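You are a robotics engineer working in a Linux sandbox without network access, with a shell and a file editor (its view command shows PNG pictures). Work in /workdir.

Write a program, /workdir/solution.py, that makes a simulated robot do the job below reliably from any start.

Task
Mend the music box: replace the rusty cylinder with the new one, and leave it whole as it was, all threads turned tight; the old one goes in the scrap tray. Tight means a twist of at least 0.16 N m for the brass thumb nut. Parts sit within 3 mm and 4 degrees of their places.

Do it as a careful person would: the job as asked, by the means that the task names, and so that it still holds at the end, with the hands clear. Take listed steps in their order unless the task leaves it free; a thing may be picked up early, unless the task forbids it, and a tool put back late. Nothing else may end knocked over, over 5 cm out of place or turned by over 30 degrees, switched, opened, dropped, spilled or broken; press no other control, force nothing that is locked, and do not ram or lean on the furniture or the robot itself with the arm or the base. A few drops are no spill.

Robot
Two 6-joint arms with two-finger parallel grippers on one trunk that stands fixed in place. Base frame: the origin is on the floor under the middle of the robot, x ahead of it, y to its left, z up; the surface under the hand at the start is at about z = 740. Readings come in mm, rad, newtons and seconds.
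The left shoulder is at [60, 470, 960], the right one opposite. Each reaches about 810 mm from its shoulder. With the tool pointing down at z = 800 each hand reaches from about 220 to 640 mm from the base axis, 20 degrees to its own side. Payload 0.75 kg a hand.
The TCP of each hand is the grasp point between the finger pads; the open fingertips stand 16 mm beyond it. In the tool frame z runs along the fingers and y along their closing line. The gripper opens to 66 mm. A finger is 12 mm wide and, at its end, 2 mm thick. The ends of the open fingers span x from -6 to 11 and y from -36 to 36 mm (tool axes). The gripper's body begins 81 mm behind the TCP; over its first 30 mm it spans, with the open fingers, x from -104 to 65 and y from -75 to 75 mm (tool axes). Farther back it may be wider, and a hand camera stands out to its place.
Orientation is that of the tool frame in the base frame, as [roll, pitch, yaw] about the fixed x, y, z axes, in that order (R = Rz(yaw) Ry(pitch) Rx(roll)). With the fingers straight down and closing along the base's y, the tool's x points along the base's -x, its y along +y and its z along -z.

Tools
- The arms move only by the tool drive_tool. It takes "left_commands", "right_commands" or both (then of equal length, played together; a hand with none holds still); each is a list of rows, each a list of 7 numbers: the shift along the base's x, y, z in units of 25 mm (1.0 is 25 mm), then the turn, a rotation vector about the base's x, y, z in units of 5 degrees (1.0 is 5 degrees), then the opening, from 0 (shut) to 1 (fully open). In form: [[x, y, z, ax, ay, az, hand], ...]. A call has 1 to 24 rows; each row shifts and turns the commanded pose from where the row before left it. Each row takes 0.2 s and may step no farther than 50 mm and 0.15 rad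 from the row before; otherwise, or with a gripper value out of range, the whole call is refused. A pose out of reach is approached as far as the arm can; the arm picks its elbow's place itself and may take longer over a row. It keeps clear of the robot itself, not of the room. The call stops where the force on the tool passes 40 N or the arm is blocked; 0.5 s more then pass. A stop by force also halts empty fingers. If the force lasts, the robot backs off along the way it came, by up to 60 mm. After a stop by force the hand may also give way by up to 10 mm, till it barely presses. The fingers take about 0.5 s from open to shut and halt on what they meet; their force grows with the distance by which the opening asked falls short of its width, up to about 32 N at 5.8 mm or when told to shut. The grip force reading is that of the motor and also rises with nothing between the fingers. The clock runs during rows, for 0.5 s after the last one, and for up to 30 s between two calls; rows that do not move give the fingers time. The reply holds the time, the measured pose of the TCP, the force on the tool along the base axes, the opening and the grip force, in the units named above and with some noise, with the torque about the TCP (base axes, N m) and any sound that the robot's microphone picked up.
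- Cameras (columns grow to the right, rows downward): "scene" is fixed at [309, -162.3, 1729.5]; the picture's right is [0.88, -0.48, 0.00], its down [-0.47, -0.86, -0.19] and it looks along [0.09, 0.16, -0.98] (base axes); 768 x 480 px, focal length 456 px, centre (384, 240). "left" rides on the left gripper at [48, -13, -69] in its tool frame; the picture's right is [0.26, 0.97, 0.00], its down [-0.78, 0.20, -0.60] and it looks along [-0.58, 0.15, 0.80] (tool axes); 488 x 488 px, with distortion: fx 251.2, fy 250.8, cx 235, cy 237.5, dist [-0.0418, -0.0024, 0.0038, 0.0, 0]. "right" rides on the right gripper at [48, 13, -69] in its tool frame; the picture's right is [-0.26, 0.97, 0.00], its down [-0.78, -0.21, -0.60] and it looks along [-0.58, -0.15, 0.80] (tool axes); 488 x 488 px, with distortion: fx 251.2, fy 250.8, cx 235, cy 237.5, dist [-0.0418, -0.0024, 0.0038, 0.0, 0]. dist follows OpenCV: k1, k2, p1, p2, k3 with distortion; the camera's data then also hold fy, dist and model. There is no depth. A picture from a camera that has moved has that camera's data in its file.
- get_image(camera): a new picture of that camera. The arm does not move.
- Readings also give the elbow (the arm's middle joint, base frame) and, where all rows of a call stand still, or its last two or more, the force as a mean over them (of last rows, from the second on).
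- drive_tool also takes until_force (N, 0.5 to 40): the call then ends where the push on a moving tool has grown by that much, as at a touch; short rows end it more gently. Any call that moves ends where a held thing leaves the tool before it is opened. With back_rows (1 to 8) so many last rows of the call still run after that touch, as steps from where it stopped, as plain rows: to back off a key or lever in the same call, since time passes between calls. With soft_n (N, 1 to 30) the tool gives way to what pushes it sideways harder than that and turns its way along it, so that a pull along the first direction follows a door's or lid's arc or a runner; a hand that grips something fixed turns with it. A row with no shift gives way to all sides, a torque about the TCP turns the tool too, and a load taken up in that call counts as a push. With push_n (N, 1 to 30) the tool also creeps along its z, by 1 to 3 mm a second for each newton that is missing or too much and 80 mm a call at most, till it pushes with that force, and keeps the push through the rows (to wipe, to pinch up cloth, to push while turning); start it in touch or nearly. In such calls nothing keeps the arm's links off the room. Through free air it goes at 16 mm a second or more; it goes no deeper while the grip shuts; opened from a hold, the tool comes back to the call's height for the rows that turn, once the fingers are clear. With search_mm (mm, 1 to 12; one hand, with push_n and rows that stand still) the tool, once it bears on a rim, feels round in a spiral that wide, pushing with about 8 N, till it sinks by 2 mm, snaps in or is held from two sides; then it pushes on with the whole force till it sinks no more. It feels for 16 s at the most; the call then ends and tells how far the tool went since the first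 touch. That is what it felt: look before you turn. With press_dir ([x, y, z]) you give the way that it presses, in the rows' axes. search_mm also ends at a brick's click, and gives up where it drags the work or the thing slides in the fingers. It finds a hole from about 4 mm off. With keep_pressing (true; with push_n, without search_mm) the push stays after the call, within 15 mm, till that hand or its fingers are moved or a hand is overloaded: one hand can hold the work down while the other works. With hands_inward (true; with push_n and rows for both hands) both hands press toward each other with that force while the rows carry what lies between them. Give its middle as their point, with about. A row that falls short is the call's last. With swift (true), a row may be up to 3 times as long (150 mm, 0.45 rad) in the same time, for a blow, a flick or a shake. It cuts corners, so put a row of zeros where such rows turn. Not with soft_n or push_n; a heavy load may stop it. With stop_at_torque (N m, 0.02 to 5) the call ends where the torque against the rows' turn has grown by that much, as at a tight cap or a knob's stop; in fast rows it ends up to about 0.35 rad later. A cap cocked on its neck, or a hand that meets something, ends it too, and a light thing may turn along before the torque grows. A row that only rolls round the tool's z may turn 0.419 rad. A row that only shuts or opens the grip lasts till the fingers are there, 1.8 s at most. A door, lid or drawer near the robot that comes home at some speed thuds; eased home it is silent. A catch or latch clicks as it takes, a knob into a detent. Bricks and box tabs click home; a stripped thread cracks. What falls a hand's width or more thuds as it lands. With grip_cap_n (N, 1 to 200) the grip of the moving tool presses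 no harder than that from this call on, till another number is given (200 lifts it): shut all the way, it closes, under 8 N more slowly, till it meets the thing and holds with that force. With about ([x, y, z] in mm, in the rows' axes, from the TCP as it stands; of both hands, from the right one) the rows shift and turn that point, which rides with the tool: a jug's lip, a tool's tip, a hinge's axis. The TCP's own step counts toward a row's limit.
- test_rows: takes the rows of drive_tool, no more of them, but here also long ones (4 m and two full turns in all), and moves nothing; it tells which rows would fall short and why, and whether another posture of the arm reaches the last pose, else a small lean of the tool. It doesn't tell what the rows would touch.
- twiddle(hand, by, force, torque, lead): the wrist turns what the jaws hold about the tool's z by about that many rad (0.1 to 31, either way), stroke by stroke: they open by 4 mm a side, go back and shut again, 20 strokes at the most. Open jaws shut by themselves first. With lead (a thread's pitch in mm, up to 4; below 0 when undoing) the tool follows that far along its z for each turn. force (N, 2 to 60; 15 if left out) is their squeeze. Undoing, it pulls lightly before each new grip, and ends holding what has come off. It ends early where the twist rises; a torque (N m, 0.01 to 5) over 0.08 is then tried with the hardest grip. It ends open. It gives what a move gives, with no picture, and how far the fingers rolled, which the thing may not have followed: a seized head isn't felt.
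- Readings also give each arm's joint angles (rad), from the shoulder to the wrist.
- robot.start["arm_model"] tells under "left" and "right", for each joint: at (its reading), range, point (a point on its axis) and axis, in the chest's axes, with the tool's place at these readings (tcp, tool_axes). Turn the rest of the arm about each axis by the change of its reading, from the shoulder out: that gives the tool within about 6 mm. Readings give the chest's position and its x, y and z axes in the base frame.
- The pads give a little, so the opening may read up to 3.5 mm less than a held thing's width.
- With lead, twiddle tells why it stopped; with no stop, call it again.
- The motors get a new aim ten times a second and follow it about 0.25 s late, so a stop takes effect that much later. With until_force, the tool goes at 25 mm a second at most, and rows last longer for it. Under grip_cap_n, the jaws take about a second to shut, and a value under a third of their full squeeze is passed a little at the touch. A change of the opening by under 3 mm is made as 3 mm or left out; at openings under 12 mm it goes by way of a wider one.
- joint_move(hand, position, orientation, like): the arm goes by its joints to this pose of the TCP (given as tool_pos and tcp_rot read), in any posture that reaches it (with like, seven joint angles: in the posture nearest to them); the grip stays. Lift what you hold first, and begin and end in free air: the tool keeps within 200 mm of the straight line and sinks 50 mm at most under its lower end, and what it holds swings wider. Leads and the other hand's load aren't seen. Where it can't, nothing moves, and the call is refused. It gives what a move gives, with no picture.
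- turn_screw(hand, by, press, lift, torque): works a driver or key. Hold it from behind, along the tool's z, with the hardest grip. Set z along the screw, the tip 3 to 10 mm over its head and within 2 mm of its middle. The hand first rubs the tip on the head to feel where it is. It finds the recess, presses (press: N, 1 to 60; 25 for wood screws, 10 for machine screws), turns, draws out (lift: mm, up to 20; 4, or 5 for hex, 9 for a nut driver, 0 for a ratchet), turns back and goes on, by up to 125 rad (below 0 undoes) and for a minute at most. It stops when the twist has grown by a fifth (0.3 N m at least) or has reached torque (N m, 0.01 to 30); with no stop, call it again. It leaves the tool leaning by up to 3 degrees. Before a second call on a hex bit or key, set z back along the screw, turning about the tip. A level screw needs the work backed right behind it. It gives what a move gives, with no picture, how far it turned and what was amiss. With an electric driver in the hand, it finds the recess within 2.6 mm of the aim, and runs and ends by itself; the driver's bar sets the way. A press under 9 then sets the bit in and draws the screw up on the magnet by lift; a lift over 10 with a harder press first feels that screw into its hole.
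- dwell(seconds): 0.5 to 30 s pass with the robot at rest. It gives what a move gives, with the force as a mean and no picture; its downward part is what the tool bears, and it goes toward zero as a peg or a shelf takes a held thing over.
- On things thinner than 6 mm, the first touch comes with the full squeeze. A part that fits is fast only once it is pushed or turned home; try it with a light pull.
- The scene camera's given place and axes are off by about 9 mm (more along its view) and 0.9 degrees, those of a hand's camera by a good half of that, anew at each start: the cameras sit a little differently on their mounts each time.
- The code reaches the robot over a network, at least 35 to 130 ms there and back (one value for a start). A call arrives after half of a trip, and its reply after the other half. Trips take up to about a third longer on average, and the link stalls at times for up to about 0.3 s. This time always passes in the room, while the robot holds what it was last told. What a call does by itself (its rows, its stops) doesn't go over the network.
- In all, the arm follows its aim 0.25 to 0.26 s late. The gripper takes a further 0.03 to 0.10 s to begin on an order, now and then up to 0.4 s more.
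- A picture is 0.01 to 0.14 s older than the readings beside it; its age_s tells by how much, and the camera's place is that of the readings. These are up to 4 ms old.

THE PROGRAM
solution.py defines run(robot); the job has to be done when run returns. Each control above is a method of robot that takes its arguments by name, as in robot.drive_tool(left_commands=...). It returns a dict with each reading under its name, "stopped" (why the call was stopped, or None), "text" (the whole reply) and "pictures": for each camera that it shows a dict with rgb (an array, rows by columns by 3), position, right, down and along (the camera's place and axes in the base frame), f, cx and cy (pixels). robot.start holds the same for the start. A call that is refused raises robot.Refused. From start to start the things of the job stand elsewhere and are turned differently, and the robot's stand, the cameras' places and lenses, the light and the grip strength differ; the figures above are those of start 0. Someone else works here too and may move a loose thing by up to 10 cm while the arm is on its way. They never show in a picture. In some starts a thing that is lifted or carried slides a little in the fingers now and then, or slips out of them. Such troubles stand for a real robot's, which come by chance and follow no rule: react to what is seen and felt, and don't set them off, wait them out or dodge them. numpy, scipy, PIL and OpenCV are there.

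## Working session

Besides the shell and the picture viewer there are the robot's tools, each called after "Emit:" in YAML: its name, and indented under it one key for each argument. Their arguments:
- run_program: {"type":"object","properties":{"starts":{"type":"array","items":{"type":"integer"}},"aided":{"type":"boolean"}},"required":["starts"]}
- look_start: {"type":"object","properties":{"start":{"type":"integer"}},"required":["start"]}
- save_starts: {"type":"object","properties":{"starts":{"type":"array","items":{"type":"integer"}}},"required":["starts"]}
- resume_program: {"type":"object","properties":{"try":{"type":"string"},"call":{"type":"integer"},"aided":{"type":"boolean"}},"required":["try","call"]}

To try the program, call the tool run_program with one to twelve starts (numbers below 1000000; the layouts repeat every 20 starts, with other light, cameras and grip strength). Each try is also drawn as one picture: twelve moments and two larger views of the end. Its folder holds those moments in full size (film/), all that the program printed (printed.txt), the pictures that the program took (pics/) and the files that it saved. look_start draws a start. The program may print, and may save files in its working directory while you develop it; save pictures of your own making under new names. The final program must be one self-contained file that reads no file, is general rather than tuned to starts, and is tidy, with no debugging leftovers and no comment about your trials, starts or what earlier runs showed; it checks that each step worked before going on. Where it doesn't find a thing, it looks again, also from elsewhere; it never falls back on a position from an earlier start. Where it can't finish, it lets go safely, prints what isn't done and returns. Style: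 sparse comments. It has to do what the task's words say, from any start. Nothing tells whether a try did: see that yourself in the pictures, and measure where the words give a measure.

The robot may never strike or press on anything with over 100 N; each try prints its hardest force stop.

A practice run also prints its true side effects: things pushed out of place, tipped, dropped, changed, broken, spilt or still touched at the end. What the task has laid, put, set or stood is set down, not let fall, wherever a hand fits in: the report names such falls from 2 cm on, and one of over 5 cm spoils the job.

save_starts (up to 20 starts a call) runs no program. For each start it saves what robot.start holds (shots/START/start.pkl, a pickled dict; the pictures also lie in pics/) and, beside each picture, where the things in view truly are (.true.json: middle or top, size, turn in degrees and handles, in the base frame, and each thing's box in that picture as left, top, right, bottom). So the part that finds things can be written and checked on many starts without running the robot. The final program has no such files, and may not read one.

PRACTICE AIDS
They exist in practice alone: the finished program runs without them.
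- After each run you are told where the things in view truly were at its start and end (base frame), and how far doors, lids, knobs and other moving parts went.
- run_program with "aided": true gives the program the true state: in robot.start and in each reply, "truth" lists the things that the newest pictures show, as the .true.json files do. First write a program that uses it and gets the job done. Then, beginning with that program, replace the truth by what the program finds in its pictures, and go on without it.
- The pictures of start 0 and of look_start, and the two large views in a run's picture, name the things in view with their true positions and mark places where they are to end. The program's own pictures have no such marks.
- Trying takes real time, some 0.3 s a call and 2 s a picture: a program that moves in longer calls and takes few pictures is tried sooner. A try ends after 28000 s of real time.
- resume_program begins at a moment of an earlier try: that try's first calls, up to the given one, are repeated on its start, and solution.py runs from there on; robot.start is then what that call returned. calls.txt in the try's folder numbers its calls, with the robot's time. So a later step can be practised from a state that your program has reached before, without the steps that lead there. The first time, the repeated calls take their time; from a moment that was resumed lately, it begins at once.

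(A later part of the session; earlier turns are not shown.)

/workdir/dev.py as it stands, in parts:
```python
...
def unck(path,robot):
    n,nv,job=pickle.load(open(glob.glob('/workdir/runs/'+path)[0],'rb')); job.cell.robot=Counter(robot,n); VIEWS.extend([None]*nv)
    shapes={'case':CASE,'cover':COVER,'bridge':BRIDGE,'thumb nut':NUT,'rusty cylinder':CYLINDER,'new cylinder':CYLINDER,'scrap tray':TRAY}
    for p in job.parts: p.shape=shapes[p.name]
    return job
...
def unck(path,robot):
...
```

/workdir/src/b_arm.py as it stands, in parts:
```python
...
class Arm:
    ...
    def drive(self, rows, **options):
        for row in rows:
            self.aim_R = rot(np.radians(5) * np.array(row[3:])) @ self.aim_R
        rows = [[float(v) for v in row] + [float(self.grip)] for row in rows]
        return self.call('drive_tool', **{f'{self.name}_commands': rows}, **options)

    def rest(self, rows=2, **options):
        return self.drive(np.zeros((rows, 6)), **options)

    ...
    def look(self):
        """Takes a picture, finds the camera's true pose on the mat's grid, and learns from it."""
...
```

```bash
cd /workdir && cat src/e_bench.py
```

```text
class Slipped(Exception):
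    """A held part has left the fingers."""


class Part:
    """A loose thing. It lies by itself or rides with a carrier: a hand or another part."""

    def __init__(self, name, shape, level, play, period, width=0.0, opening=FULL_OPEN):
        self.name, self.shape, self.level, self.play, self.period = name, shape, level, play, period
        self.width, self.opening = width, opening
        self.carrier = self.local = None

    @property
    def pose(self):
        return self.carrier.pose * self.local if self.carrier else self.local

    def set(self, pose, carrier=None):
        self.carrier, self.local = carrier, carrier.pose.inv() * pose if carrier else pose

    def spread(self, size):
        lever = np.abs(self.shape.skin[:, 0]).max()
        return np.r_[size, size, self.play, size / lever if self.period else 0]


def backed(pose, distance):
    return pose * Pose((0, 0, -distance))


class Bench:
    """What is known of the things on the board, and how the hands get about among them."""

    def __init__(self, robot):
        self.cell = Cell(robot)
        self.case = Part('case', CASE, 0, (0, 0, 0), 2 * np.pi)
        self.cover = Part('cover', COVER, 0, (0, 0, 0), np.pi, 19.4, 46)
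        self.bridge = Part('bridge', BRIDGE, 0, (0, 0, 0), np.pi, 11.4, 30)
        self.nuts = [Part('thumb nut', NUT, 0, (0, 0, 0), 0, 24.8, 36) for _ in NUT_SEATS]
        self.old = Part('rusty cylinder', CYLINDER, 14.3, (4, 0, 0.03), 2 * np.pi, 25.4, 38)
        self.new = Part('new cylinder', CYLINDER, 14.3, (4, 0, 0.03), 2 * np.pi, 24.5, 38)
        self.tray = Part('scrap tray', TRAY, 0, (0, 0, 0), np.pi)
        self.parts = [self.case, self.cover, self.bridge, *self.nuts, self.old, self.new, self.tray]
        self.overviews = []

    def things(self, *without):
        fixed = [(FITTINGS, Pose()), (BACKDROP, Pose()), (TRUNK, self.cell.base)]
        return fixed + [(p.shape, p.pose) for p in self.parts if p.local and p not in without]

    def group(self, part):
        """The part with all that moves along with it."""
        root = self.case if part.carrier is self.case else part
        return [p for p in self.parts if root in (p, p.carrier)]

    def held(self, arm):
        return next((p for p in self.parts if p.carrier is arm), None)

    def fit(self, part, views, guess, spread, axes=None):
        shift = guess * part.pose.inv() if part.local else Pose()
        along = self.group(part) if part in (self.case, self.cover) else []
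        things = [(p.shape, shift * p.pose if p in along else p.pose) for p in self.parts if p.local and p is not part]
        things.append((FITTINGS, Pose()))
        return Fit(views, part.shape, guess, spread, things, guess.R if axes is None else axes)

    def search(self, part, views, centre, radius):
        """The best match for a part that lies on the board within radius of centre."""
        on_case = part is self.cover and (part.carrier is self.case or not part.local)
        level = part.level + on_case * COVER_SEAT.p[2]
        rest = Pose((0, 0, ground(centre) + level))
        guesses = scan(views, part.shape, rest, centre[:2] - radius, centre[:2] + radius, part.period or 0.1)
        guesses = [guess.raised(ground(guess.p) - ground(centre)) for guess in guesses]
        if part.period > np.pi:
            guesses += [guess * flat(0, 0, 0, np.pi) for guess in guesses[:2]]
        others = self.things(*self.group(part))[3:]
        fits = [self.fit(part, views, guess, part.spread(5)) for guess in guesses]
        fits = [f for f in fits if clearance([(part.shape, f.pose)], others) > -6]
        return max(fits, key=lambda f: f.share * min(f.count / 100, 1), default=None)

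    def accept(self, part, fit, least=0.36):
        if fit is None or fit.share < least or fit.count < 40:
            return False
        pose = fit.pose
        if part.local and part.period == np.pi and abs(wrap(pose.yaw - part.pose.yaw)) > np.pi / 2:
            pose = pose * flat(0, 0, 0, np.pi)
        if part.carrier is self.case:
            under = pose * part.local.inv()
            self.case.set(flat(*under.p[:2], self.case.pose.p[2], under.yaw))
        part.set(pose, part.carrier)
        return True

    def look_at(self, arm, point, distance, turn=0.0):
        """Takes a picture in which the point lies clear of the fingers."""
        heading = arm.bearing(point) + turn
        for lean in (-0.1, 0.1, 0.3, 0.5, 0.7):
            tool = hand_down((0, 0, 0), heading, lean)
            tool.p = point - distance * unit(tool.R @ (-0.33, 0, 1)) - tool(arm.mount().p)
            tool.p[2] = max(tool.p[2], 900)
            if arm.stretch(tool) < 570 and arm.joints_for(tool) is not None:
                arm.grip = 1.0
                self.travel(arm, tool)
                return [arm.look()]
        return []

    def find(self, arm, part, centre, radius, views=()):
        """Searches the given pictures for a part, then looks for it from one place after another."""
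        views = list(views)
        if views and self.accept(part, self.search(part, views, centre, radius), 0.42):
            return
        for dx, dy, turn in ((0, 0, 0), (30, -70, 0.4), (30, 70, -0.4), (-80, 0, 0), (0, -170, 0), (0, 170, 0)):
            views = views[-2:] + self.look_at(arm, centre + (dx, dy, 0), 280, turn)
            if views and self.accept(part, self.search(part, views, centre, radius + np.hypot(dx, dy)), 0.4):
                return
        raise Failed(f'the {part.name} is not to be found')

    def track(self, arm, part, size=4.0):
        """Looks at a resting part, or at the case it sits in. Tells how far it is from where it was thought to be."""
        part = part if part is self.cover else part.carrier or part
        view, before = arm.look(), part.pose
        fit = self.fit(part, [view], before, part.spread(size))
        if fit.share < 0.45:
            wide = self.fit(part, [view], before, part.spread(14))
            fit = wide if wide.share > fit.share + 0.04 else fit
        if fit.share < 0.42:
            far = self.search(part, [view], before.p, 120)
            fit = far if far and far.count > 60 and far.share > fit.share + 0.06 else fit
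        if not self.accept(part, fit, 0.3):
            self.find(arm, part, before.p, 130)
            return np.inf
        return np.abs(part.pose(part.shape.skin) - before(part.shape.skin)).max()

    def feel(self, arm):
        part = self.held(arm)
        if part and arm.opening < part.width - 5:
            part.set(part.pose)
            raise Slipped(part)

    def inspect(self, arm, view):
        """Finds how the held part sits in the fingers."""
        self.feel(arm)
        part = self.held(arm)
        twist = 0.015 * bool(part.period)
        spreads = [(2, 0.5, 2, 0.015, 0.04, twist), (8, 1, 7, 0.03, 0.3, twist)]
        fit = self.fit(part, [view], part.pose, spreads[0], view.tool.R)
        if fit.share < 0.45:
            wide = self.fit(part, [view], part.pose, spreads[1], view.tool.R)
            fit = wide if wide.share > fit.share + 0.04 else fit
        if fit.share > 0.25:
            part.set(fit.pose, arm)

    def route(self, arm, stops, q, movers):
        """The least gap on straight ways from joints q through these poses."""
        things, least = self.things(self.held(arm)), 40.0
        for stop in stops:
            a, goal = arm.true_chain(q)[0], arm.joints_for(stop)
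            n = int(max(np.linalg.norm(stop.p - a.p) / 15, np.abs(goal - q).max() / 0.12)) + 2
            for t in np.linspace(0, 1, n):
                tool = Pose(a.p + t * (stop.p - a.p), arm.true_chain(q + t * (goal - q))[0].R)
                least = min(least, clearance([(shape, tool * at) for shape, at in movers], things, 20))
            q = goal
        return least

    def travel(self, arm, goal):
        """Goes to a pose by the lowest way that keeps the hand and its load clear of everything."""
        if arm.joints_for(goal) is None:
            raise Failed(f'the {arm.name} hand cannot reach its work')
        part, start = self.held(arm), arm.pose
        movers = [(hand_shape(round(max(arm.opening, arm.grip * FULL_OPEN))), Pose())]
        movers += [(part.shape, part.local)] if part else []
        stops = [goal]
        if self.route(arm, stops, arm.q, movers) < 12:
            for level in np.arange(max(start.p[2], goal.p[2]), 1050, 12):
                stops = [self.above(arm, start, level), self.above(arm, goal, level), goal]
                if self.route(arm, stops[1:2], arm.joints_for(stops[0]), movers) > 14:
                    break
        for stop in stops:
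            if np.abs(stop.minus(arm.pose) / [3, 3, 3, 0.02, 0.02, 0.02]).max() > 1:
                stopped = arm.move(stop, step=20.0 if part else 30.0)
                self.feel(arm)
                if stopped:
                    raise Failed(f'the {arm.name} hand was stopped on its way: {stopped}')

    def above(self, arm, pose, level):
        """The pose lifted to a level, and drawn in as far as the arm's reach asks."""
        pose = pose.raised(level - pose.p[2])
        for _ in range(40):
            if arm.stretch(pose) < 594 and arm.joints_for(pose) is not None:
                return pose
            pose = pose.moved(np.r_[unit(arm.foot - pose.p[:2]) * (4 if arm.stretch(pose) > 400 else -4), 0])
        raise Failed(f'the {arm.name} hand finds no way')

    def retire(self, arm):
        arm.grip = 1.0
        self.travel(arm, self.cell.base * hand_down((300, 330 if arm is self.cell.left else -330, 1000), 0))

    def effort(self, arm, part, tool, opening, rise=50):
        """What speaks against a hand pose at a part: a stretched arm, or other things close to the hand."""
        q = arm.joints_for(tool)
        if q is None or arm.stretch(tool.raised(rise)) > 597:
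            return np.inf
        gap = clearance([(hand_shape(round(opening)), tool)], self.things(part))
        return (max(arm.stretch(tool) - 540, 0) / 25) ** 2 + max(6 - gap, 0) ** 2 / 6 + max(abs(q[5]) - 2.7, 0) * 10

    def choose(self, arm, part, grips, then=()):
        """The best of the grips (cost, tool pose in the part's axes), here and at the poses to come."""
        costs = [cost + sum(self.effort(arm, part, pose * grip, part.opening) for pose in (part.pose, *then))
                 for cost, grip in grips]
        if min(costs) > 100:
            raise Failed(f'the {arm.name} hand cannot get at the {part.name}')
        return grips[int(np.argmin(costs))][1]

    def reach_for(self, arm, part, grips, then=()):
        """Puts the open fingers round a part, looking again on the way."""
        for _ in range(6):
            grip = self.choose(arm, part, grips, then)
            arm.grip = 1.0
            self.travel(arm, self.within_reach(arm, part.pose * grip, 60))
            if self.track(arm, part) > 10:
                continue
            arm.grip = part.opening / FULL_OPEN
            arm.move(backed(part.pose * grip, 26), step=12.0)
            if self.track(arm, part, 2.0) > 5:
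                continue
            if self.approach(arm, part.pose * grip, 13.0):
                return grip
            arm.move(backed(part.pose * grip, 30))
        raise Failed(f'the {arm.name} hand does not get round the {part.name}')

    def within_reach(self, arm, tool, distance):
        return self.above(arm, backed(tool, distance), backed(tool, distance).p[2])

    def close(self, arm, part):
        arm.set_grip(0)
        if abs(arm.opening - part.width) > 3:
            arm.rest()
        return abs(arm.opening - part.width) < 3

    def let_go(self, arm, part, pose=None, carrier=None):
        part.set(pose or part.pose, carrier)
        arm.set_grip(part.opening)
        arm.move(self.within_reach(arm, arm.pose, 35), step=12.0)

    def pick(self, arm, part, grips, then=(), rise=25):
        for _ in range(4):
            self.reach_for(arm, part, grips, then)
            if self.close(arm, part):
                part.set(part.pose, arm)
                self.inspect(arm, arm.look())
                return self.lift(arm, rise)
            self.let_go(arm, part, carrier=part.carrier)
        raise Failed(f'the fingers do not close on the {part.name}')

    def lift(self, arm, rise):
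        start = arm.pose
        for height, step in ((min(rise, 16), 3.0), (rise, 12.0)):
            if start.p[2] + height > arm.pose.p[2] + 4:
                stopped = arm.move(start.raised(height), step=step)
                self.feel(arm)
                if stopped:
                    raise Failed(f'the {self.held(arm).name} does not come free: {stopped}')

    def creep(self, arm, goal, way=-UP, push=3.5, steered=1.0, beyond=4.0):
        """Goes on to a pose in short steps, till something holds the hand back by push. Tells how far is left."""
        friction, force, left = [0.0], 0.0, (goal.p - arm.pose.p) @ way
        for _ in range(60):
            if force > push or left < -beyond:
                break
            e = goal.minus(arm.pose) - np.r_[left * way, 0, 0, 0]
            step = 0.6 * e * (np.abs(e) > [0.3, 0.3, 0.3, 0.009, 0.009, 0.003]) * (left > steered and force < 2.5)
            stopped = arm.nudge(step + np.r_[np.clip(left / 3, 1.2, 2.5) * way, 0, 0, 0])
            self.feel(arm)
            left, before = (goal.p - arm.pose.p) @ way, left
            if stopped:
                return left
            force = -arm.force @ way - max(np.median(friction[-5:]), 0)
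            if before - left > 0.8 and force < push + 3:
                friction.append(-arm.force @ way)
                force = 0.0
        if force > 2:
            arm.nudge(np.r_[(1 - force) / 2.2 * way, 0, 0, 0])
        return left

    def approach(self, arm, goal, distance=9.0):
        """Brings the open fingers the last way to a pose; tells whether nothing was in their way."""
        return (arm.move(backed(goal, distance), step=4.0) is None
                and self.creep(arm, goal, goal.R[:, 2], 6.0, 0.0, -0.9) < 1.5)

    def bare(self, points):
        """Whether the first pictures show plain table at these points."""
        seen = plain = 0
        for view in self.overviews:
            uv = view.project(points)
            colour, shown = view.sample(uv), view.sees(uv)
            seen += shown.sum()
            plain += (shown & (colour[:, 0] > 1.15 * colour[:, 2]) & (colour[:, 1] > colour[:, 2])).sum()
        return seen > len(points) / 2 and plain > 0.93 * seen

    def free_spot(self, part, near, turns, holds, keep_free=()):
        """A roomy place near a point where the part can lie, and where each (arm, grips) can get at it."""
        things, skin = self.things(part) + list(keep_free), part.shape.skin
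        taken = np.vstack([pose(shape.skin) for shape, pose in things])
        taken = cKDTree(taken[taken[:, 2] < MAT_Z + part.level + skin[:, 2].max() + 12, :2])
        outline = skin[::len(skin) // 40]
        ranked = []
        for x, y, turn in itertools.product(range(-170, 171, 12), range(-400, 600, 12), turns):
            if all(230 < np.hypot(*(arm.foot - (x, y))) < 570 for arm, _ in holds):
                spot = flat(x, y, ground((x, y)) + part.level, part.pose.yaw + turn)
                out = off_mat(spot(outline))
                if out.max() < -10 or (part is self.cover and out.min() > 12):
                    room = min(taken.query(spot(outline)[:, :2], distance_upper_bound=40)[0].min(),
                               np.abs(out).min() + 18)
                    cost = np.hypot(*(near[:2] - (x, y))) + 30 * abs(turn) + 0.3 * max(40 - room, 0) ** 2
                    ranked += [(cost, spot)] if room > 8 else []
        best = (np.inf, None)
        for cost, spot in sorted(ranked, key=lambda item: item[0]):
            if cost < best[0] and clearance([(part.shape, spot)], things) > 6 and (
                    off_mat(spot.p) < 0 or self.bare(spot(outline * (1.1, 1.1, 0)))):
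                for arm, grips in holds:
                    cost += 40 * min(self.effort(arm, part, spot * grip, part.opening + 14) for grip in grips)
                best = min(best, (cost, spot), key=lambda item: item[0])
        if best[1] is None:
            raise Failed(f'there is no room to put the {part.name} down')
        return best[1]

    def put(self, arm, part, spot):
        """Sets the held part down and lets go."""
        self.travel(arm, spot.raised(25) * part.local.inv())
        self.inspect(arm, arm.look())
        arm.move(spot.raised(9) * part.local.inv(), step=4.0)
        self.creep(arm, spot * part.local.inv())
        self.let_go(arm, part, flat(*part.pose.p[:2], spot.p[2], part.pose.yaw))
        arm.grip = 1.0
        arm.move(self.within_reach(arm, arm.pose, 25))
        self.track(arm, part)

    def seat(self, arm, part, seat, entry, clear, rest=0.0):
        """Lowers the held part onto its seat in the case. It enters at height entry and comes to rest at height rest."""
        def goal(height):
            return (self.case.pose * seat).raised(height) * part.local.inv()

        def check(size):
            view = arm.look()
            self.inspect(arm, view)
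            return self.accept(self.case, self.fit(self.case, [view], self.case.pose, self.case.spread(size)), 0.3)

        self.travel(arm, goal(clear))
        check(4.0)
        for attempt in range(5):
            arm.move(goal(entry + 13), step=5.0)
            check(2.0)
            left = self.creep(arm, goal(rest), push=7.0, steered=entry - rest + 0.6)
            check(1.0)
            if left < 1.0:
                return True
            arm.move(goal(entry + 22), step=4.0)
        return False
```

```bash
cd /workdir && cat src/f_job.py dev.py solution.py flow.py show.py; ls runs
```

```text
CYLINDER_BED = CYLINDER_SEAT * Pose(R=rot([-0.56, 0, 0]))
NUT_GRIP = (0, 0, 29.5)
STROKE = 5.3


def cylinder_grips(shifts=(0, -10, 10, -20, 20)):
    return [(abs(x) / 10, hand_down((2 + x, 0, 11), heading)) for x in shifts for heading in (0, np.pi)]


def bridge_grips(leans):
    return [(5 * abs(lean), Pose((0, 0, 19.5)) * backed(hand_down((0, 0, 0), heading, lean), 9.0))
            for heading in (0, np.pi) for lean in leans]


class Job(Bench):
    def survey(self):
        left, right = self.cell.arms
        self.overviews = self.cell.locate()
        self.find(right, self.tray, np.array([0, -230, MAT_Z]), 220)
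        self.find(right, self.new, np.array([0, -230, MAT_Z]), 220, [VIEWS[-1]])
        self.retire(right)
        self.find(left, self.cover, np.array([20, 100, MAT_Z + 100]), 200)
        views = self.look_at(left, self.cover.pose((0, 0, 60)), 200)
        self.accept(self.cover, self.fit(self.cover, views, self.cover.pose, self.cover.spread(5)))
        under = self.cover.pose * COVER_SEAT.inv()
        fits = [self.fit(self.case, views, flat(*under.p[:2], MAT_Z, under.yaw + turn), self.case.spread(1.5))
                for turn in (0, np.pi)]
        self.case.set(max(fits, key=lambda f: f.share).pose)
        for part, seat in zip((self.cover, self.bridge, self.old, *self.nuts),
                              (COVER_SEAT, BRIDGE_SEAT, CYLINDER_BED, *NUT_SEATS)):
            part.set(self.case.pose * seat, self.case)
        self.arm, self.helper = left, right
        self.home = self.case.pose

    def plan(self):
        """Chooses where the case is to stand for the work, and keeps the way there free."""
        tools = [seat * hand_down(NUT_GRIP, 0) for seat in NUT_SEATS] + [CYLINDER_BED * cylinder_grips()[0][1]]
        things = self.things(*self.group(self.case))
        corners = np.array(list(itertools.product((-119, 143), (-60, 60), [0])))

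        def cost(shift):
            stretch = max(self.arm.stretch(self.home.moved(shift) * tool) for tool in tools)
            across = abs(shift @ self.home.R[:, 1])
            return (max(stretch - 540, 0) / 4) ** 2 + np.linalg.norm(shift) * 0.5 + across * 0.3 + 40 * shift.any()

        for shift in sorted(np.array(list(itertools.product(range(-180, 181, 10), range(-180, 181, 10), [0]))), key=cost):
            way = [(CASE, self.home.moved(shift * t)) for t in np.linspace(0, 1, 7)]
            on_board = off_mat(way[-1][1](corners)).max() < 0
            room = min(12, clearance(way[:1], things) - 0.5)
            if not shift.any() or on_board and clearance(way, things) > room:
                break
        self.stand = self.home.moved(shift)
        self.way = way

    def relay_spot(self, part):
        """A place for a cylinder that both hands reach."""
        holds = [(arm, [grip for _, grip in cylinder_grips([0])]) for arm in self.cell.arms]
        near = (self.arm.foot + self.helper.foot) / 2 + (200, 0)
        return self.free_spot(part, near, np.pi / 8 * np.arange(-3, 5), holds)

    def knob_grips(self):
        out = self.arm.bearing(self.cover.pose.p) - self.cover.pose.yaw
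        return [(6 * lean + abs(turn), Pose((0, 0, 87.7)) * backed(hand_down((0, 0, 0), out + turn, lean), 3.3))
                for lean in (0, 0.12, 0.24, 0.36, 0.48) for turn in (0, -0.5, 0.5)]

    def park(self, part, near, keep_free=()):
        """Puts a part aside, out of the way of the work to come."""
        at_cylinder = self.stand * CYLINDER_BED * cylinder_grips()[0][1]
        keep_free = [*keep_free, (hand_shape(50), at_cylinder)]
        turns = 0.4 * np.arange(-4, 5) if part.period else [0]
        self.put(self.arm, part, self.free_spot(part, near, turns, [(self.arm, [part.local.inv()])], keep_free))

    def take_cover_off(self):
        self.pick(self.arm, self.cover, self.knob_grips(), rise=80)
        self.park(self.cover, np.array([20, MAT_CENTRE[1] + MAT_HALF[1] + 70]), self.way)

    def slide_case(self, goal):
        """Draws the case over the board by its bridge."""
        arm, case = self.arm, self.case
        if np.linalg.norm(goal.p - case.pose.p) < 5:
            return
        self.reach_for(arm, self.bridge, bridge_grips((0, 0.15, -0.15, 0.3, -0.3, 0.45, -0.45)), [goal * BRIDGE_SEAT])
        if not self.close(arm, self.bridge):
            raise Failed('the fingers do not close on the bridge')
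        for leg, share in enumerate((0.3, 0.6, 0.85, 0.9, 0.9, 0.9)):
            before = arm.pose
            step = share * (goal * case.pose.inv() * before).minus(before)
            if leg == 0:
                arm.move(before.moved(step), step=6.0, loaded=True)
            elif np.linalg.norm(goal.p - case.pose.p) > 2:
                arm.nudge(step if np.linalg.norm(step[:2]) > 15 else np.r_[0.9 * (goal.p - case.pose.p), 0, 0, 0])
            else:
                break
            guess = arm.pose * before.inv() * case.pose
            guess = flat(*guess.p[:2], MAT_Z, guess.yaw)
            if not self.accept(case, self.fit(case, [arm.look()], guess, case.spread(8)), 0.3):
                case.set(guess)
        arm.relax()
        self.let_go(arm, self.bridge, carrier=case)
        arm.grip = 1.0
        arm.move(self.within_reach(arm, arm.pose, 25))
        self.track(arm, case)

    def wrist_at(self, point, angle):
        """The upright tool at a point, turned so that the last joint stands at this angle."""
        tool = hand_down(point, self.arm.bearing(point))
        q = self.arm.joints_for(tool)
        if q is None:
            raise Failed('a thumb nut is out of reach')
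        return hand_down(point, self.arm.bearing(point) + angle - q[5])

    def nut_height(self, nut, seat):
        """Looks how far a nut on its stud stands above its seat."""
        view = self.arm.look()
        self.accept(self.case, self.fit(self.case, [view], self.case.pose, self.case.spread(1.5)), 0.3)
        fit = self.fit(nut, [view], nut.pose, (0.5, 0.5, 2.0, 0, 0, 0))
        height = fit.pose.p[2] - (self.case.pose * seat).p[2]
        nut.local = seat.raised(height)
        return height

    def regrip(self, nut, seat, angle):
        """Lets go of a nut on its stud, winds the wrist back and takes it again."""
        arm = self.arm
        arm.set_grip(nut.opening)
        arm.roll(angle - arm.q[5])
        height = self.nut_height(nut, seat)
        tool = self.wrist_at(nut.pose(NUT_GRIP), angle)
        if np.linalg.norm((tool.p - arm.pose.p) / [1.3, 1.3, 2.0]) > 1:
            arm.move(tool.raised(15), step=8.0)
            self.approach(arm, tool)
        if not self.close(arm, nut):
            raise Failed('the fingers do not close on a thumb nut')
        return height

    def comes_off(self):
        """Tries the held nut with a light pull."""
        arm, start = self.arm, self.arm.pose
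        arm.move(start.raised(1.5))
        for _ in range(8):
            if arm.force[2] < -7.5:
                break
            if arm.pose.p[2] > start.p[2] + 4:
                return True
            arm.nudge(np.r_[1.5 * UP, 0, 0, 0])
        arm.relax()
        return False

    def unscrew(self, nut, seat):
        arm = self.arm
        self.reach_for(arm, nut, [(0, nut.pose.inv() * self.wrist_at(nut.pose(NUT_GRIP), -STROKE / 2))])
        for stroke in range(14):
            height = self.regrip(nut, seat, -STROKE / 2)
            arm.roll(STROKE)
            nut.local = seat.raised(min(height + STROKE / 2 / np.pi, 6.5))
            grip = arm.pose.inv() * nut.pose
            if height > 5.4 and self.comes_off():
                nut.set(arm.pose * grip, arm)
                self.lift(arm, 20)
                return self.park(nut, nut.pose.p + (0, 140, 0))
        raise Failed('a thumb nut does not come off')

    def take_bridge_off(self):
        self.pick(self.arm, self.bridge, bridge_grips([0]), rise=30)
        self.park(self.bridge, self.bridge.pose.p + (0, 140, 0))

    def scrap_old(self):
        self.pick(self.arm, self.old, cylinder_grips([0]), rise=40)
        self.put(self.arm, self.old, self.relay_spot(self.old))
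        self.retire(self.arm)
        self.pick(self.helper, self.old, cylinder_grips())
        beds = [self.tray.pose * flat(x, y, 18.3, yaw) for x in (0, -15, 15) for y in (0, -12, 12) for yaw in (0, np.pi)]
        bed = min(beds, key=lambda b: self.effort(self.helper, self.old, b * self.old.local.inv(), 38)
                  + np.linalg.norm(b.p[:2] - self.tray.pose.p[:2]) / 10 + 0.1 * abs(wrap(b.yaw - self.old.pose.yaw)))
        self.put(self.helper, self.old, bed)

    def fetch_new(self):
        self.pick(self.helper, self.new, cylinder_grips())
        self.put(self.helper, self.new, self.relay_spot(self.new))
        self.retire(self.helper)

    def fit_new(self):
        self.pick(self.arm, self.new, cylinder_grips([0]), [self.case.pose * CYLINDER_BED])
        done = self.seat(self.arm, self.new, CYLINDER_BED, 19, 45)
        self.let_go(self.arm, self.new, self.case.pose * CYLINDER_BED, self.case)
        return done

    def fit_bridge(self):
        self.pick(self.arm, self.bridge, bridge_grips([0]), [self.case.pose * BRIDGE_SEAT])
        done = self.seat(self.arm, self.bridge, BRIDGE_SEAT, 13, 30)
        self.let_go(self.arm, self.bridge, self.case.pose * BRIDGE_SEAT, self.case)
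        return done

    def start_nut(self, nut, seat):
        """Sets a nut on its stud, with the wrist wound back."""
        arm = self.arm
        self.pick(arm, nut, [(0, nut.pose.inv() * self.wrist_at(nut.pose(NUT_GRIP), STROKE / 2))])
        tool = self.wrist_at((self.case.pose * seat)(NUT_GRIP), STROKE / 2)
        turned = seat * flat(0, 0, 0, (tool * nut.local).yaw - self.case.pose.yaw)
        return self.seat(arm, nut, turned, 8, 30, 6.5)
# development loader: executes src/*.py in one namespace
import glob,os,pickle,numpy as np
np.set_printoptions(precision=2,suppress=True,linewidth=200)
for _f in sorted(glob.glob('/workdir/src/*.py')):
    exec(compile(open(_f).read(),_f,'exec'),globals())
VIEWS=[]
_look=Arm.look
def _dlook(self,tag=''):
    v=_look(self); v.tag=tag; v.hand=self.name; VIEWS.append(v)
    d={k:x for k,x in v.__dict__.items() if k not in ('smooth','light','free')}
    os.makedirs('views',exist_ok=True); pickle.dump(d,open('views/%03d.pkl'%(len(VIEWS)-1),'wb'))
    return v
Arm.look=_dlook
def loadview(f):
    v=View.__new__(View); v.__dict__.update(pickle.load(open(f,'rb')))
    v.smooth=cv2.GaussianBlur(v.rgb.astype(np.float32),(0,0),0.8); v.light=cv2.GaussianBlur(v.smooth.mean(2),(0,0),6)+20; v.free=np.ones(v.rgb.shape[:2],bool); v.mask_fingers(); return v
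def deg(d): return np.r_[d[:3],np.degrees(d[3:])]
def truth_mat(truth):
    b=[x for x in truth if 'board' in x['name']][0]
    B=flat(*b['centre'][:2],0,np.radians(b['yaw']+90))*Pose((0,-10,0))
    out={}
    for x in truth:
        if 'centre' in x: out.setdefault(x['name'],B.inv()*flat(*x['centre'],np.radians(x['yaw'])))
    return B,out
def save(a,path):
    cv2.imwrite(path,np.ascontiguousarray(a[...,::-1]))

def overlay(v,items,scale=2,crop=None,gamma=0.7):
    im=cv2.resize((255*(v.rgb/255.)**gamma).astype(np.uint8),None,fx=scale,fy=scale,interpolation=cv2.INTER_CUBIC)
    allp=[]
    for i,(sh,po) in enumerate(items):
        s=Sighting(v,sh,po,items[:i]+items[i+1:],1)
        for u in (s.uv+0.5)*scale-0.5:
            cv2.circle(im,(int(round(u[0]*16)),int(round(u[1]*16))),12,[(0,255,0),(255,0,255),(0,255,255),(255,0,0)][i%4],-1,cv2.LINE_AA,4)
    if crop is not None:
        c=(v.project(crop[0])*scale).astype(int); h=crop[1]
        im=cv2.copyMakeBorder(im,h,h,h,h,0); c=np.clip(c,0,int(488*scale)); im=im[c[1]:c[1]+2*h,c[0]:c[0]+2*h]
    return im
def sheet(ims,cols,path='/workdir/v/o1.png'):
    ims=list(ims)+[np.zeros_like(ims[0])]*(-len(ims)%cols)
    save(np.vstack([np.hstack(ims[i:i+cols]) for i in range(0,len(ims),cols)]),path)
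class Counter:
    def __init__(s,robot,n=0): s._r=robot; s.n=n; s.start=robot.start; s.Refused=robot.Refused; s.log=[]
    def __getattr__(s,k):
        f=getattr(s._r,k)
        def g(**a):
            s.n+=1; r=f(**a)
            if 'truth' in r: s.truth=r['truth']
            return r
        return g
def checkpoint(name,cell,*state):
    r=cell.robot; rd=cell.reading; cell.robot=None; cell.reading={k:v for k,v in rd.items() if k!='pictures'}
    pickle.dump((r.n,len(VIEWS),cell,state),open(f'ck_{name}.pkl','wb')); cell.robot=r; cell.reading=rd
    print(f'== checkpoint {name} call {r.n} t {rd["t"]}')
def restore(path,robot):
    n,nv,cell,state=pickle.load(open('/workdir/runs/'+path,'rb')); cell.robot=Counter(robot,n); VIEWS.extend([None]*nv)
    return (cell,)+state

# ---- logging hooks
LOG=[]
def _wrap(cls,name,post=None,pre=None):
    f=getattr(cls,name)
    def g(self,*a,**k):
        if pre: pre(self,*a,**k)
        r=f(self,*a,**k)
        if post: post(self,r,*a,**k)
        return r
    setattr(cls,name,g)
def _fitlog(self,r,part,views,guess,spread,axes=None):
    d=deg(r.pose.minus(guess))
    print('   fit v%d %-8s s%.1f share %.2f n %3d d %5.1f %5.1f %5.1f | %5.1f %5.1f %5.1f'%(len(VIEWS)-1,part.name[:8],spread[0],r.share,r.count,*d))
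_wrap(Bench,'fit',_fitlog)
def _calllog(self,r,method,**k):
    p=self.pose; F=r[self.name+'_force']; T=r[self.name+'_torque']
    rows=k.get(self.name+'_commands',[])
    print('  c%d t%.0f %s n%d p %6.1f %6.1f %6.1f tilt %.1f q5 %5.2f op %.1f F %5.1f %5.1f %5.1f Tz %5.2f %s'%(self.cell.robot.n,r['t'],self.name[0],len(rows),*p.p,180-np.degrees(p.tilt),self.q[5],self.opening,*F,T[2],r['stopped'] or ''))
_wrap(Arm,'call',_calllog)
for _n in ('travel','reach_for','pick','put','seat','creep','find','let_go','lift'):
    _wrap(Bench,_n,pre=lambda self,arm,*a,_n=_n,**k: print(' >',_n,arm.name[0],*[getattr(x,'name',None) or (np.round(x.p,1) if isinstance(x,Pose) else '') for x in a]))
_wrap(Bench,'creep',post=lambda s,r,*a,**k: print(' < creep left %.1f'%r))
_wrap(Arm,'look',post=lambda s,v,*a,**k: print('  look v%d grid %d %.2f'%(len(VIEWS)-1,*v.stat[:2]),deg(v.stat[2])))
def ck(name,job):
    cell=job.cell; r=cell.robot; rd=cell.reading; cell.robot=None; cell.reading={k:v for k,v in rd.items() if k!='pictures'}
    pickle.dump((r.n,len(VIEWS),job),open(f'ck_{name}.pkl','wb')); cell.robot=r; cell.reading=rd
    print(f'== checkpoint {name} call {r.n} t {rd["t"]}')
def unck(path,robot):
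    n,nv,job=pickle.load(open(glob.glob('/workdir/runs/'+path)[0],'rb')); job.cell.robot=Counter(robot,n); VIEWS.extend([None]*nv)
    shapes={'case':CASE,'cover':COVER,'bridge':BRIDGE,'thumb nut':NUT,'rusty cylinder':CYLINDER,'new cylinder':CYLINDER,'scrap tray':TRAY}
    for p in job.parts: p.shape=shapes[p.name]
    return job
_unck=unck
def unck(path,robot):
    job=_unck(path,robot)
    class Stub: 
        def __init__(s,r): pass
    import unittest.mock as m
    with m.patch.dict(globals(),{'Cell':Stub}): fresh=Bench(None)
    for p,f in zip(job.parts,fresh.parts): p.level,p.play,p.width,p.opening=f.level,f.play,f.width,f.opening
    return job
import sys; sys.path.insert(0,'/workdir')
from dev import *
def run(robot):
    j=unck('020*/ck_bridge2.pkl',robot); a=j.arm
    nut,seat=j.nuts[0],NUT_SEATS[0]
    print(j.start_nut(nut,seat)); ck('started',j)
    a.nudge(np.r_[0,0,-1.5,0,0,0]); z=a.pose.p[2]
    for i in range(5):
        a.roll(-STROKE/5)
    print('sunk',z-a.pose.p[2])
    nut.set(j.case.pose*seat.raised(5.8),j.case)
    for i in range(9):
        h=j.regrip(nut,seat,STROKE/2); print('height',h)
        if h<1.4: break
        a.nudge(np.r_[0,0,-0.8,0,0,0]); a.roll(-STROKE); nut.local=seat.raised(h-0.84)
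    ck('low',j)
import sys; sys.path.insert(0,'/workdir')
from dev import *
def run(robot):
    j=unck('017*/ck_open.pkl',robot)
    j.slide_case(j.stand); ck('slid',j)
    j.unscrew(j.nuts[0],NUT_SEATS[0]); ck('nut0',j)
    j.unscrew(j.nuts[1],NUT_SEATS[1]); ck('nut1',j)
    j.take_bridge_off(); ck('bridge',j)
    j.scrap_old(); ck('scrap',j)
    j.fetch_new(); ck('fetch',j)
    print(j.fit_new()); ck('new',j)
    print(j.fit_bridge()); ck('bridge2',j)
    print('done')
import sys
from dev import *
run=sys.argv[1]; fs=sorted(glob.glob(f'/workdir/runs/{run}*/views/*.pkl'))
idx=[int(a) for a in sys.argv[4:]]
if idx: fs=[f for f in fs if int(f[-7:-4]) in idx] if min(idx)>=0 else fs[idx[0]:]
cols=int(sys.argv[2]); sc=float(sys.argv[3]); ims=[]
for f in fs:
    v=loadview(f); im=cv2.resize((255*(v.rgb/255.)**.75).astype(np.uint8),None,fx=sc,fy=sc,interpolation=cv2.INTER_CUBIC if sc>1 else cv2.INTER_AREA)
    cv2.putText(im,f'{f[-7:-4]} {v.tag} {v.hand[0]}',(2,12),0,.45,(255,255,0)); ims.append(im)
sheet(ims,cols)
002_start0
003_start0
004_start0
004_start1
004_start11
004_start17
004_start2
004_start9
005_start2
006_start5
007_start5
008_start5
009_start5
010_start5
011_start0
011_start3
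012_start100
012_start101
012_start102
012_start103
012_start104
012_start105
012_start106
012_start107
012_start108
012_start109
013_start118
014_start118
015_start118
016_start118
017_start118
018_start118
019_start118
020_start118
021_start118
```

```bash
cd /workdir && cat > solution.py <<'EOF'
import sys; sys.path.insert(0,'/workdir')
from dev import *
def run(robot):
    j=unck('021*/ck_low.pkl',robot); a=j.arm
    nut,seat=j.nuts[0],NUT_SEATS[0]
    q0=a.q[5]; cmd=0
    def rep(tag):
        r=a.cell.reading
        print('%s cmd %.3f dq %.3f lag %.4f T'%(tag,cmd,a.q[5]-q0,cmd-(a.q[5]-q0)),r['left_torque'],'F',r['left_force'],'ff',r['left_finger_force'],r.get('sound'))
    for i in range(3):
        a.rest(3); rep('rest')
    print(a.cell.reading['text'])
    for i in range(44):
        d=-0.3 if i<8 else -0.1
        row=np.r_[0,0,0,-a.aim_R[:,2]*d/np.radians(5)]
        a.drive([row,np.zeros(6),np.zeros(6),np.zeros(6)]); cmd+=d; rep('roll')
        if 'crack' in a.cell.reading['text'] or a.q[5]<-2.9: print(a.cell.reading['text']); break
    print(a.cell.reading['text'])
    a.look()
EOF
```

```text
(no output)
```

Emit:
resume_program:
  try: "021_start118"
  call: 641
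  aided: true

```text
start 118: the program ran to its end; ended at 842 s after 44 calls; force stops 0; side effects: tune nut is still touched; picture: runs/022_start118/film.png
truly, at the start (base frame, mm): walnut music box case middle [474.0, 114.0, 788.0], turned -132.0 degrees; new cylinder middle [372.0, -260.0, 767.0], turned -90.0 degrees; steel bridge middle [489.0, 113.0, 830.0], turned -132.0 degrees; glazed cover middle [481.0, 121.0, 832.0], turned -132.0 degrees; brass thumb nut middle [544.0, 175.0, 836.0], turned -132.0 degrees; brass thumb nut middle [435.0, 52.0, 836.0], turned -132.0 degrees; rusty cylinder middle [489.0, 114.0, 815.0], turned -132.0 degrees; scrap tray top [531.0, -241.0, 750.0], turned -118.0 degrees; blue craft board middle [451.0, -20.0, 755.0], turned -90.0 degrees; scrap tray middle [531.0, -241.0, 759.0], turned -118.0 degrees; music box leaflet middle [769.0, 45.0, 873.0], turned -95.0 degrees
truly, at the end (base frame, mm): walnut music box case middle [406.0, 224.0, 788.0], turned -133.0 degrees; new cylinder middle [422.0, 225.0, 815.0], turned -133.0 degrees; steel bridge middle [422.0, 223.0, 830.0], turned -133.0 degrees; glazed cover middle [470.0, 494.0, 787.0], turned -178.0 degrees; brass thumb nut middle [478.0, 284.0, 836.0], turned 99.0 degrees; brass thumb nut middle [339.0, 325.0, 759.0], turned 130.0 degrees; rusty cylinder middle [527.0, -244.0, 765.0], turned -119.0 degrees; scrap tray top [531.0, -242.0, 750.0], turned -118.0 degrees; blue craft board middle [451.0, -20.0, 755.0], turned -90.0 degrees; scrap tray middle [531.0, -242.0, 759.0], turned -118.0 degrees; music box leaflet middle [769.0, 45.0, 873.0], turned -95.0 degrees
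390 T [0.06, -0.01, 0.05] F [1.1, 5.3, 6.7] ff 21.3 None
  c681 t838 l n4 p   15.1  330.9  850.4 tilt 1.5 q5 -2.62 op 0.0 F   1.5   6.1   4.0 Tz  0.08 
roll cmd -5.300 dq -5.267 lag -0.0334 T [0.05, 0.06, 0.08] F [1.5, 6.1, 4.0] ff 22.2 None
  c682 t839 l n4 p   15.5  332.2  850.3 tilt 1.5 q5 -2.71 op 0.0 F   0.7   5.8   4.6 Tz  0.11 
roll cmd -5.400 dq -5.364 lag -0.0365 T [0.05, 0.09, 0.11] F [0.7, 5.8, 4.6] ff 22.0 None
  c683 t840 l n4 p   16.1  333.2  850.4 tilt 1.5 q5 -2.82 op 0.0 F   1.4   6.1   5.2 Tz  0.06 
roll cmd -5.500 dq -5.466 lag -0.0338 T [0.03, 0.08, 0.06] F [1.4, 6.1, 5.2] ff 21.4 None
  c684 t842 l n4 p   16.7  334.0  850.5 tilt 1.4 q5 -2.92 op 0.0 F   4.1   4.7   1.6 Tz  0.10 
roll cmd -5.600 dq -5.567 lag -0.0335 T [0.05, 0.09, 0.1] F [4.1, 4.7, 1.6] ff 21.9 None
t: 841.6
left_tool_pos: [464.7, 305.5, 852.4]
left_tcp_rot: [3.105, 0.026, -0.119]
left_force: [4.1, 4.7, 1.6]
left_mean force: [3.12, 5.78, 2.24]
left_torque: [0.05, 0.09, 0.1]
left_opening: 0.0
left_finger_force: 21.9
left_joint angles: [0.367, 0.443, 0.0, 1.665, 0.049, 1.049, -2.918]
left_elbow: [229.9, 405.2, 1205.8]
right_tool_pos: [302.7, -336.9, 1011.6]
right_tcp_rot: [-3.14, -0.014, 3.14]
right_force: [-0.5, 0.2, -0.1]
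right_mean force: [-0.11, 0.01, -0.14]
right_torque: [-0.02, 0.01, 0.02]
right_opening: 66.1
right_finger_force: 0.0
right_joint angles: [0.497, -0.246, 0.0, 1.998, 0.005, 1.403, 0.497]
right_elbow: [45.9, -477.1, 1265.2]
left joints allow a turn about the tool's z of: [0.0, -5.934]
chest position: [0.0, 0.2, 960.0]
chest axes: [[1.0, 0.0, 0.0], [0.0, 1.0, -0.0001], [0.0, 0.0001, 1.0]]
t: 841.6
left_tool_pos: [464.7, 305.5, 852.4]
left_tcp_rot: [3.105, 0.026, -0.119]
left_force: [4.1, 4.7, 1.6]
left_mean force: [3.12, 5.78, 2.24]
left_torque: [0.05, 0.09, 0.1]
left_opening: 0.0
left_finger_force: 21.9
left_joint angles: [0.367, 0.443, 0.0, 1.665, 0.049, 1.049, -2.918]
left_elbow: [229.9, 405.2, 1205.8]
right_tool_pos: [302.7, -336.9, 1011.6]
right_tcp_rot: [-3.14, -0.014, 3.14]
right_force: [-0.5, 0.2, -0.1]
right_mean force: [-0.11, 0.01, -0.14]
right_torque: [-0.02, 0.01, 0.02]
right_opening: 66.1
right_finger_force: 0.0
right_joint angles: [0.497, -0.246, 0.0, 1.998, 0.005, 1.403, 0.497]
right_elbow: [45.9, -477.1, 1265.2]
left joints allow a turn about the tool's z of: [0.0, -5.934]
chest position: [0.0, 0.2, 960.0]
chest axes: [[1.0, 0.0, 0.0], [0.0, 1.0, -0.0001], [0.0, 0.0001, 1.0]]
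  look v88 grid 2305 0.98 [-0.01  0.33 -0.18  0.03  0.18  0.01]
```

```bash
cd /workdir && grep -v '^roll' runs/022_start118/printed.txt | grep '^  c' | head -50; python3 show.py 022 1 1.5
```

```text
  c642 t784 l n3 p   16.2  320.9  852.8 tilt 0.3 q5  2.65 op 24.7 F  -0.4   1.0   4.7 Tz -0.01 
  c643 t785 l n3 p   16.2  320.9  852.8 tilt 0.3 q5  2.65 op 24.7 F   0.6   0.1   5.1 Tz -0.04 
  c644 t786 l n3 p   16.2  320.9  852.8 tilt 0.3 q5  2.65 op 24.7 F  -0.1   0.8   5.3 Tz  0.01 
  c645 t788 l n4 p   16.3  321.0  852.8 tilt 0.4 q5  2.37 op 24.7 F  -1.5   0.6   1.4 Tz  0.03 
  c646 t789 l n4 p   16.5  321.2  852.8 tilt 0.3 q5  2.06 op 24.7 F  -0.6   0.3   0.9 Tz  0.01 
  c647 t790 l n4 p   16.7  321.4  852.8 tilt 0.3 q5  1.77 op 24.7 F   2.2   0.8   1.7 Tz  0.07 
  c648 t792 l n4 p   17.0  320.9  852.8 tilt 0.1 q5  1.47 op 24.5 F   0.3   0.2   4.3 Tz  0.14 
  c649 t793 l n4 p   15.9  319.4  852.6 tilt 0.2 q5  1.20 op 24.7 F  -1.1  -0.1   2.1 Tz  0.31 
  c650 t794 l n4 p   13.0  317.8  852.2 tilt 0.7 q5  0.89 op 24.1 F  -6.3   1.9   8.0 Tz  0.25 
  c651 t796 l n4 p    9.4  318.0  852.0 tilt 1.8 q5  0.58 op 22.1 F -11.2   4.1  12.7 Tz  0.21 
  c652 t797 l n4 p    9.3  316.5  850.3 tilt 1.6 q5  0.26 op 0.0 F  -1.9   0.1   1.6 Tz -0.02 stopped in row 4 (left hand): the held thing left the tool; the commanded pose is now the measured one
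  c653 t798 l n4 p    9.2  317.0  850.3 tilt 1.6 q5  0.17 op 0.0 F  -2.2   1.3   1.4 Tz  0.05 
  c654 t800 l n4 p    8.9  317.8  850.2 tilt 1.7 q5  0.06 op 0.0 F  -0.7   0.1   2.4 Tz  0.01 
  c655 t801 l n4 p    8.9  318.5  850.3 tilt 1.8 q5 -0.03 op 0.0 F  -2.4   1.9   3.1 Tz  0.05 
  c656 t803 l n4 p    8.8  319.0  850.3 tilt 1.9 q5 -0.13 op 0.0 F  -3.4   3.5   3.6 Tz  0.06 
  c657 t804 l n4 p    8.8  319.7  850.1 tilt 2.1 q5 -0.22 op 0.0 F  -2.8   2.0   2.1 Tz  0.04 
  c658 t806 l n4 p    8.9  320.6  850.4 tilt 2.1 q5 -0.32 op 0.0 F  -4.6   3.0   1.3 Tz  0.05 
  c659 t807 l n4 p    9.0  321.5  850.3 tilt 2.2 q5 -0.42 op 0.0 F  -6.1   5.2   4.5 Tz  0.05 
  c660 t808 l n4 p    9.1  322.5  850.3 tilt 2.2 q5 -0.52 op 0.0 F  -5.7   4.3   4.1 Tz  0.07 
  c661 t810 l n4 p    9.0  323.4  850.4 tilt 2.3 q5 -0.62 op 0.0 F  -5.9   4.8   4.2 Tz  0.08 
  c662 t811 l n4 p    9.5  324.2  850.4 tilt 2.4 q5 -0.72 op 0.0 F  -6.2   5.0   1.5 Tz  0.08 
  c663 t812 l n4 p   10.0  325.0  850.6 tilt 2.4 q5 -0.82 op 0.0 F  -6.2   6.1   3.4 Tz  0.08 
  c664 t814 l n4 p   10.2  325.8  850.5 tilt 2.4 q5 -0.92 op 0.0 F  -4.4   6.6   2.5 Tz  0.05 
  c665 t815 l n4 p   10.6  326.5  850.4 tilt 2.5 q5 -1.02 op 0.0 F  -4.1   5.1   3.4 Tz  0.02 
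  c666 t817 l n4 p   11.2  327.1  850.6 tilt 2.5 q5 -1.11 op 0.0 F  -4.1   4.7   2.8 Tz  0.06 
  c667 t818 l n4 p   11.7  327.8  850.7 tilt 2.4 q5 -1.21 op 0.0 F  -1.6   4.7   3.4 Tz  0.03 
  c668 t820 l n4 p   12.4  328.4  850.5 tilt 2.4 q5 -1.32 op 0.0 F  -2.3   6.4   5.7 Tz  0.00 
  c669 t821 l n4 p   12.7  328.5  850.6 tilt 2.3 q5 -1.42 op 0.0 F  -1.0   5.4   1.8 Tz -0.02 
  c670 t822 l n4 p   13.7  328.9  850.6 tilt 2.2 q5 -1.51 op 0.0 F  -2.4   6.1   6.0 Tz  0.01 
  c671 t824 l n4 p   14.2  329.3  850.5 tilt 2.2 q5 -1.61 op 0.0 F  -1.8   5.2   3.4 Tz  0.01 
  c672 t825 l n4 p   14.9  329.2  850.5 tilt 2.0 q5 -1.71 op 0.0 F  -0.3   4.4   1.2 Tz  0.02 
  c673 t826 l n4 p   14.6  327.1  850.6 tilt 1.7 q5 -1.82 op 0.0 F  -0.8   3.3   5.1 Tz -0.01 
  c674 t828 l n4 p   13.7  325.2  850.5 tilt 1.6 q5 -1.92 op 0.0 F  -1.2   3.7   6.9 Tz -0.02 
  c675 t829 l n4 p   13.5  325.7  850.5 tilt 1.6 q5 -2.02 op 0.0 F   0.7   3.4   6.7 Tz  0.02 
  c676 t831 l n4 p   13.8  326.6  850.4 tilt 1.7 q5 -2.12 op 0.0 F   2.2   2.6   3.2 Tz  0.08 
  c677 t832 l n4 p   13.7  327.1  850.5 tilt 1.6 q5 -2.22 op 0.0 F   1.9   3.5   3.1 Tz  0.06 
  c678 t833 l n4 p   14.0  327.8  850.5 tilt 1.5 q5 -2.32 op 0.0 F   1.0   3.7   3.1 Tz  0.05 
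  c679 t835 l n4 p   14.6  328.3  850.5 tilt 1.5 q5 -2.41 op 0.0 F  -1.0   5.4   5.1 Tz  0.08 
  c680 t836 l n4 p   14.7  329.7  850.6 tilt 1.5 q5 -2.51 op 0.0 F   1.1   5.3   6.7 Tz  0.05 
  c681 t838 l n4 p   15.1  330.9  850.4 tilt 1.5 q5 -2.62 op 0.0 F   1.5   6.1   4.0 Tz  0.08 
  c682 t839 l n4 p   15.5  332.2  850.3 tilt 1.5 q5 -2.71 op 0.0 F   0.7   5.8   4.6 Tz  0.11 
  c683 t840 l n4 p   16.1  333.2  850.4 tilt 1.5 q5 -2.82 op 0.0 F   1.4   6.1   5.2 Tz  0.06 
  c684 t842 l n4 p   16.7  334.0  850.5 tilt 1.4 q5 -2.92 op 0.0 F   4.1   4.7   1.6 Tz  0.10 
```

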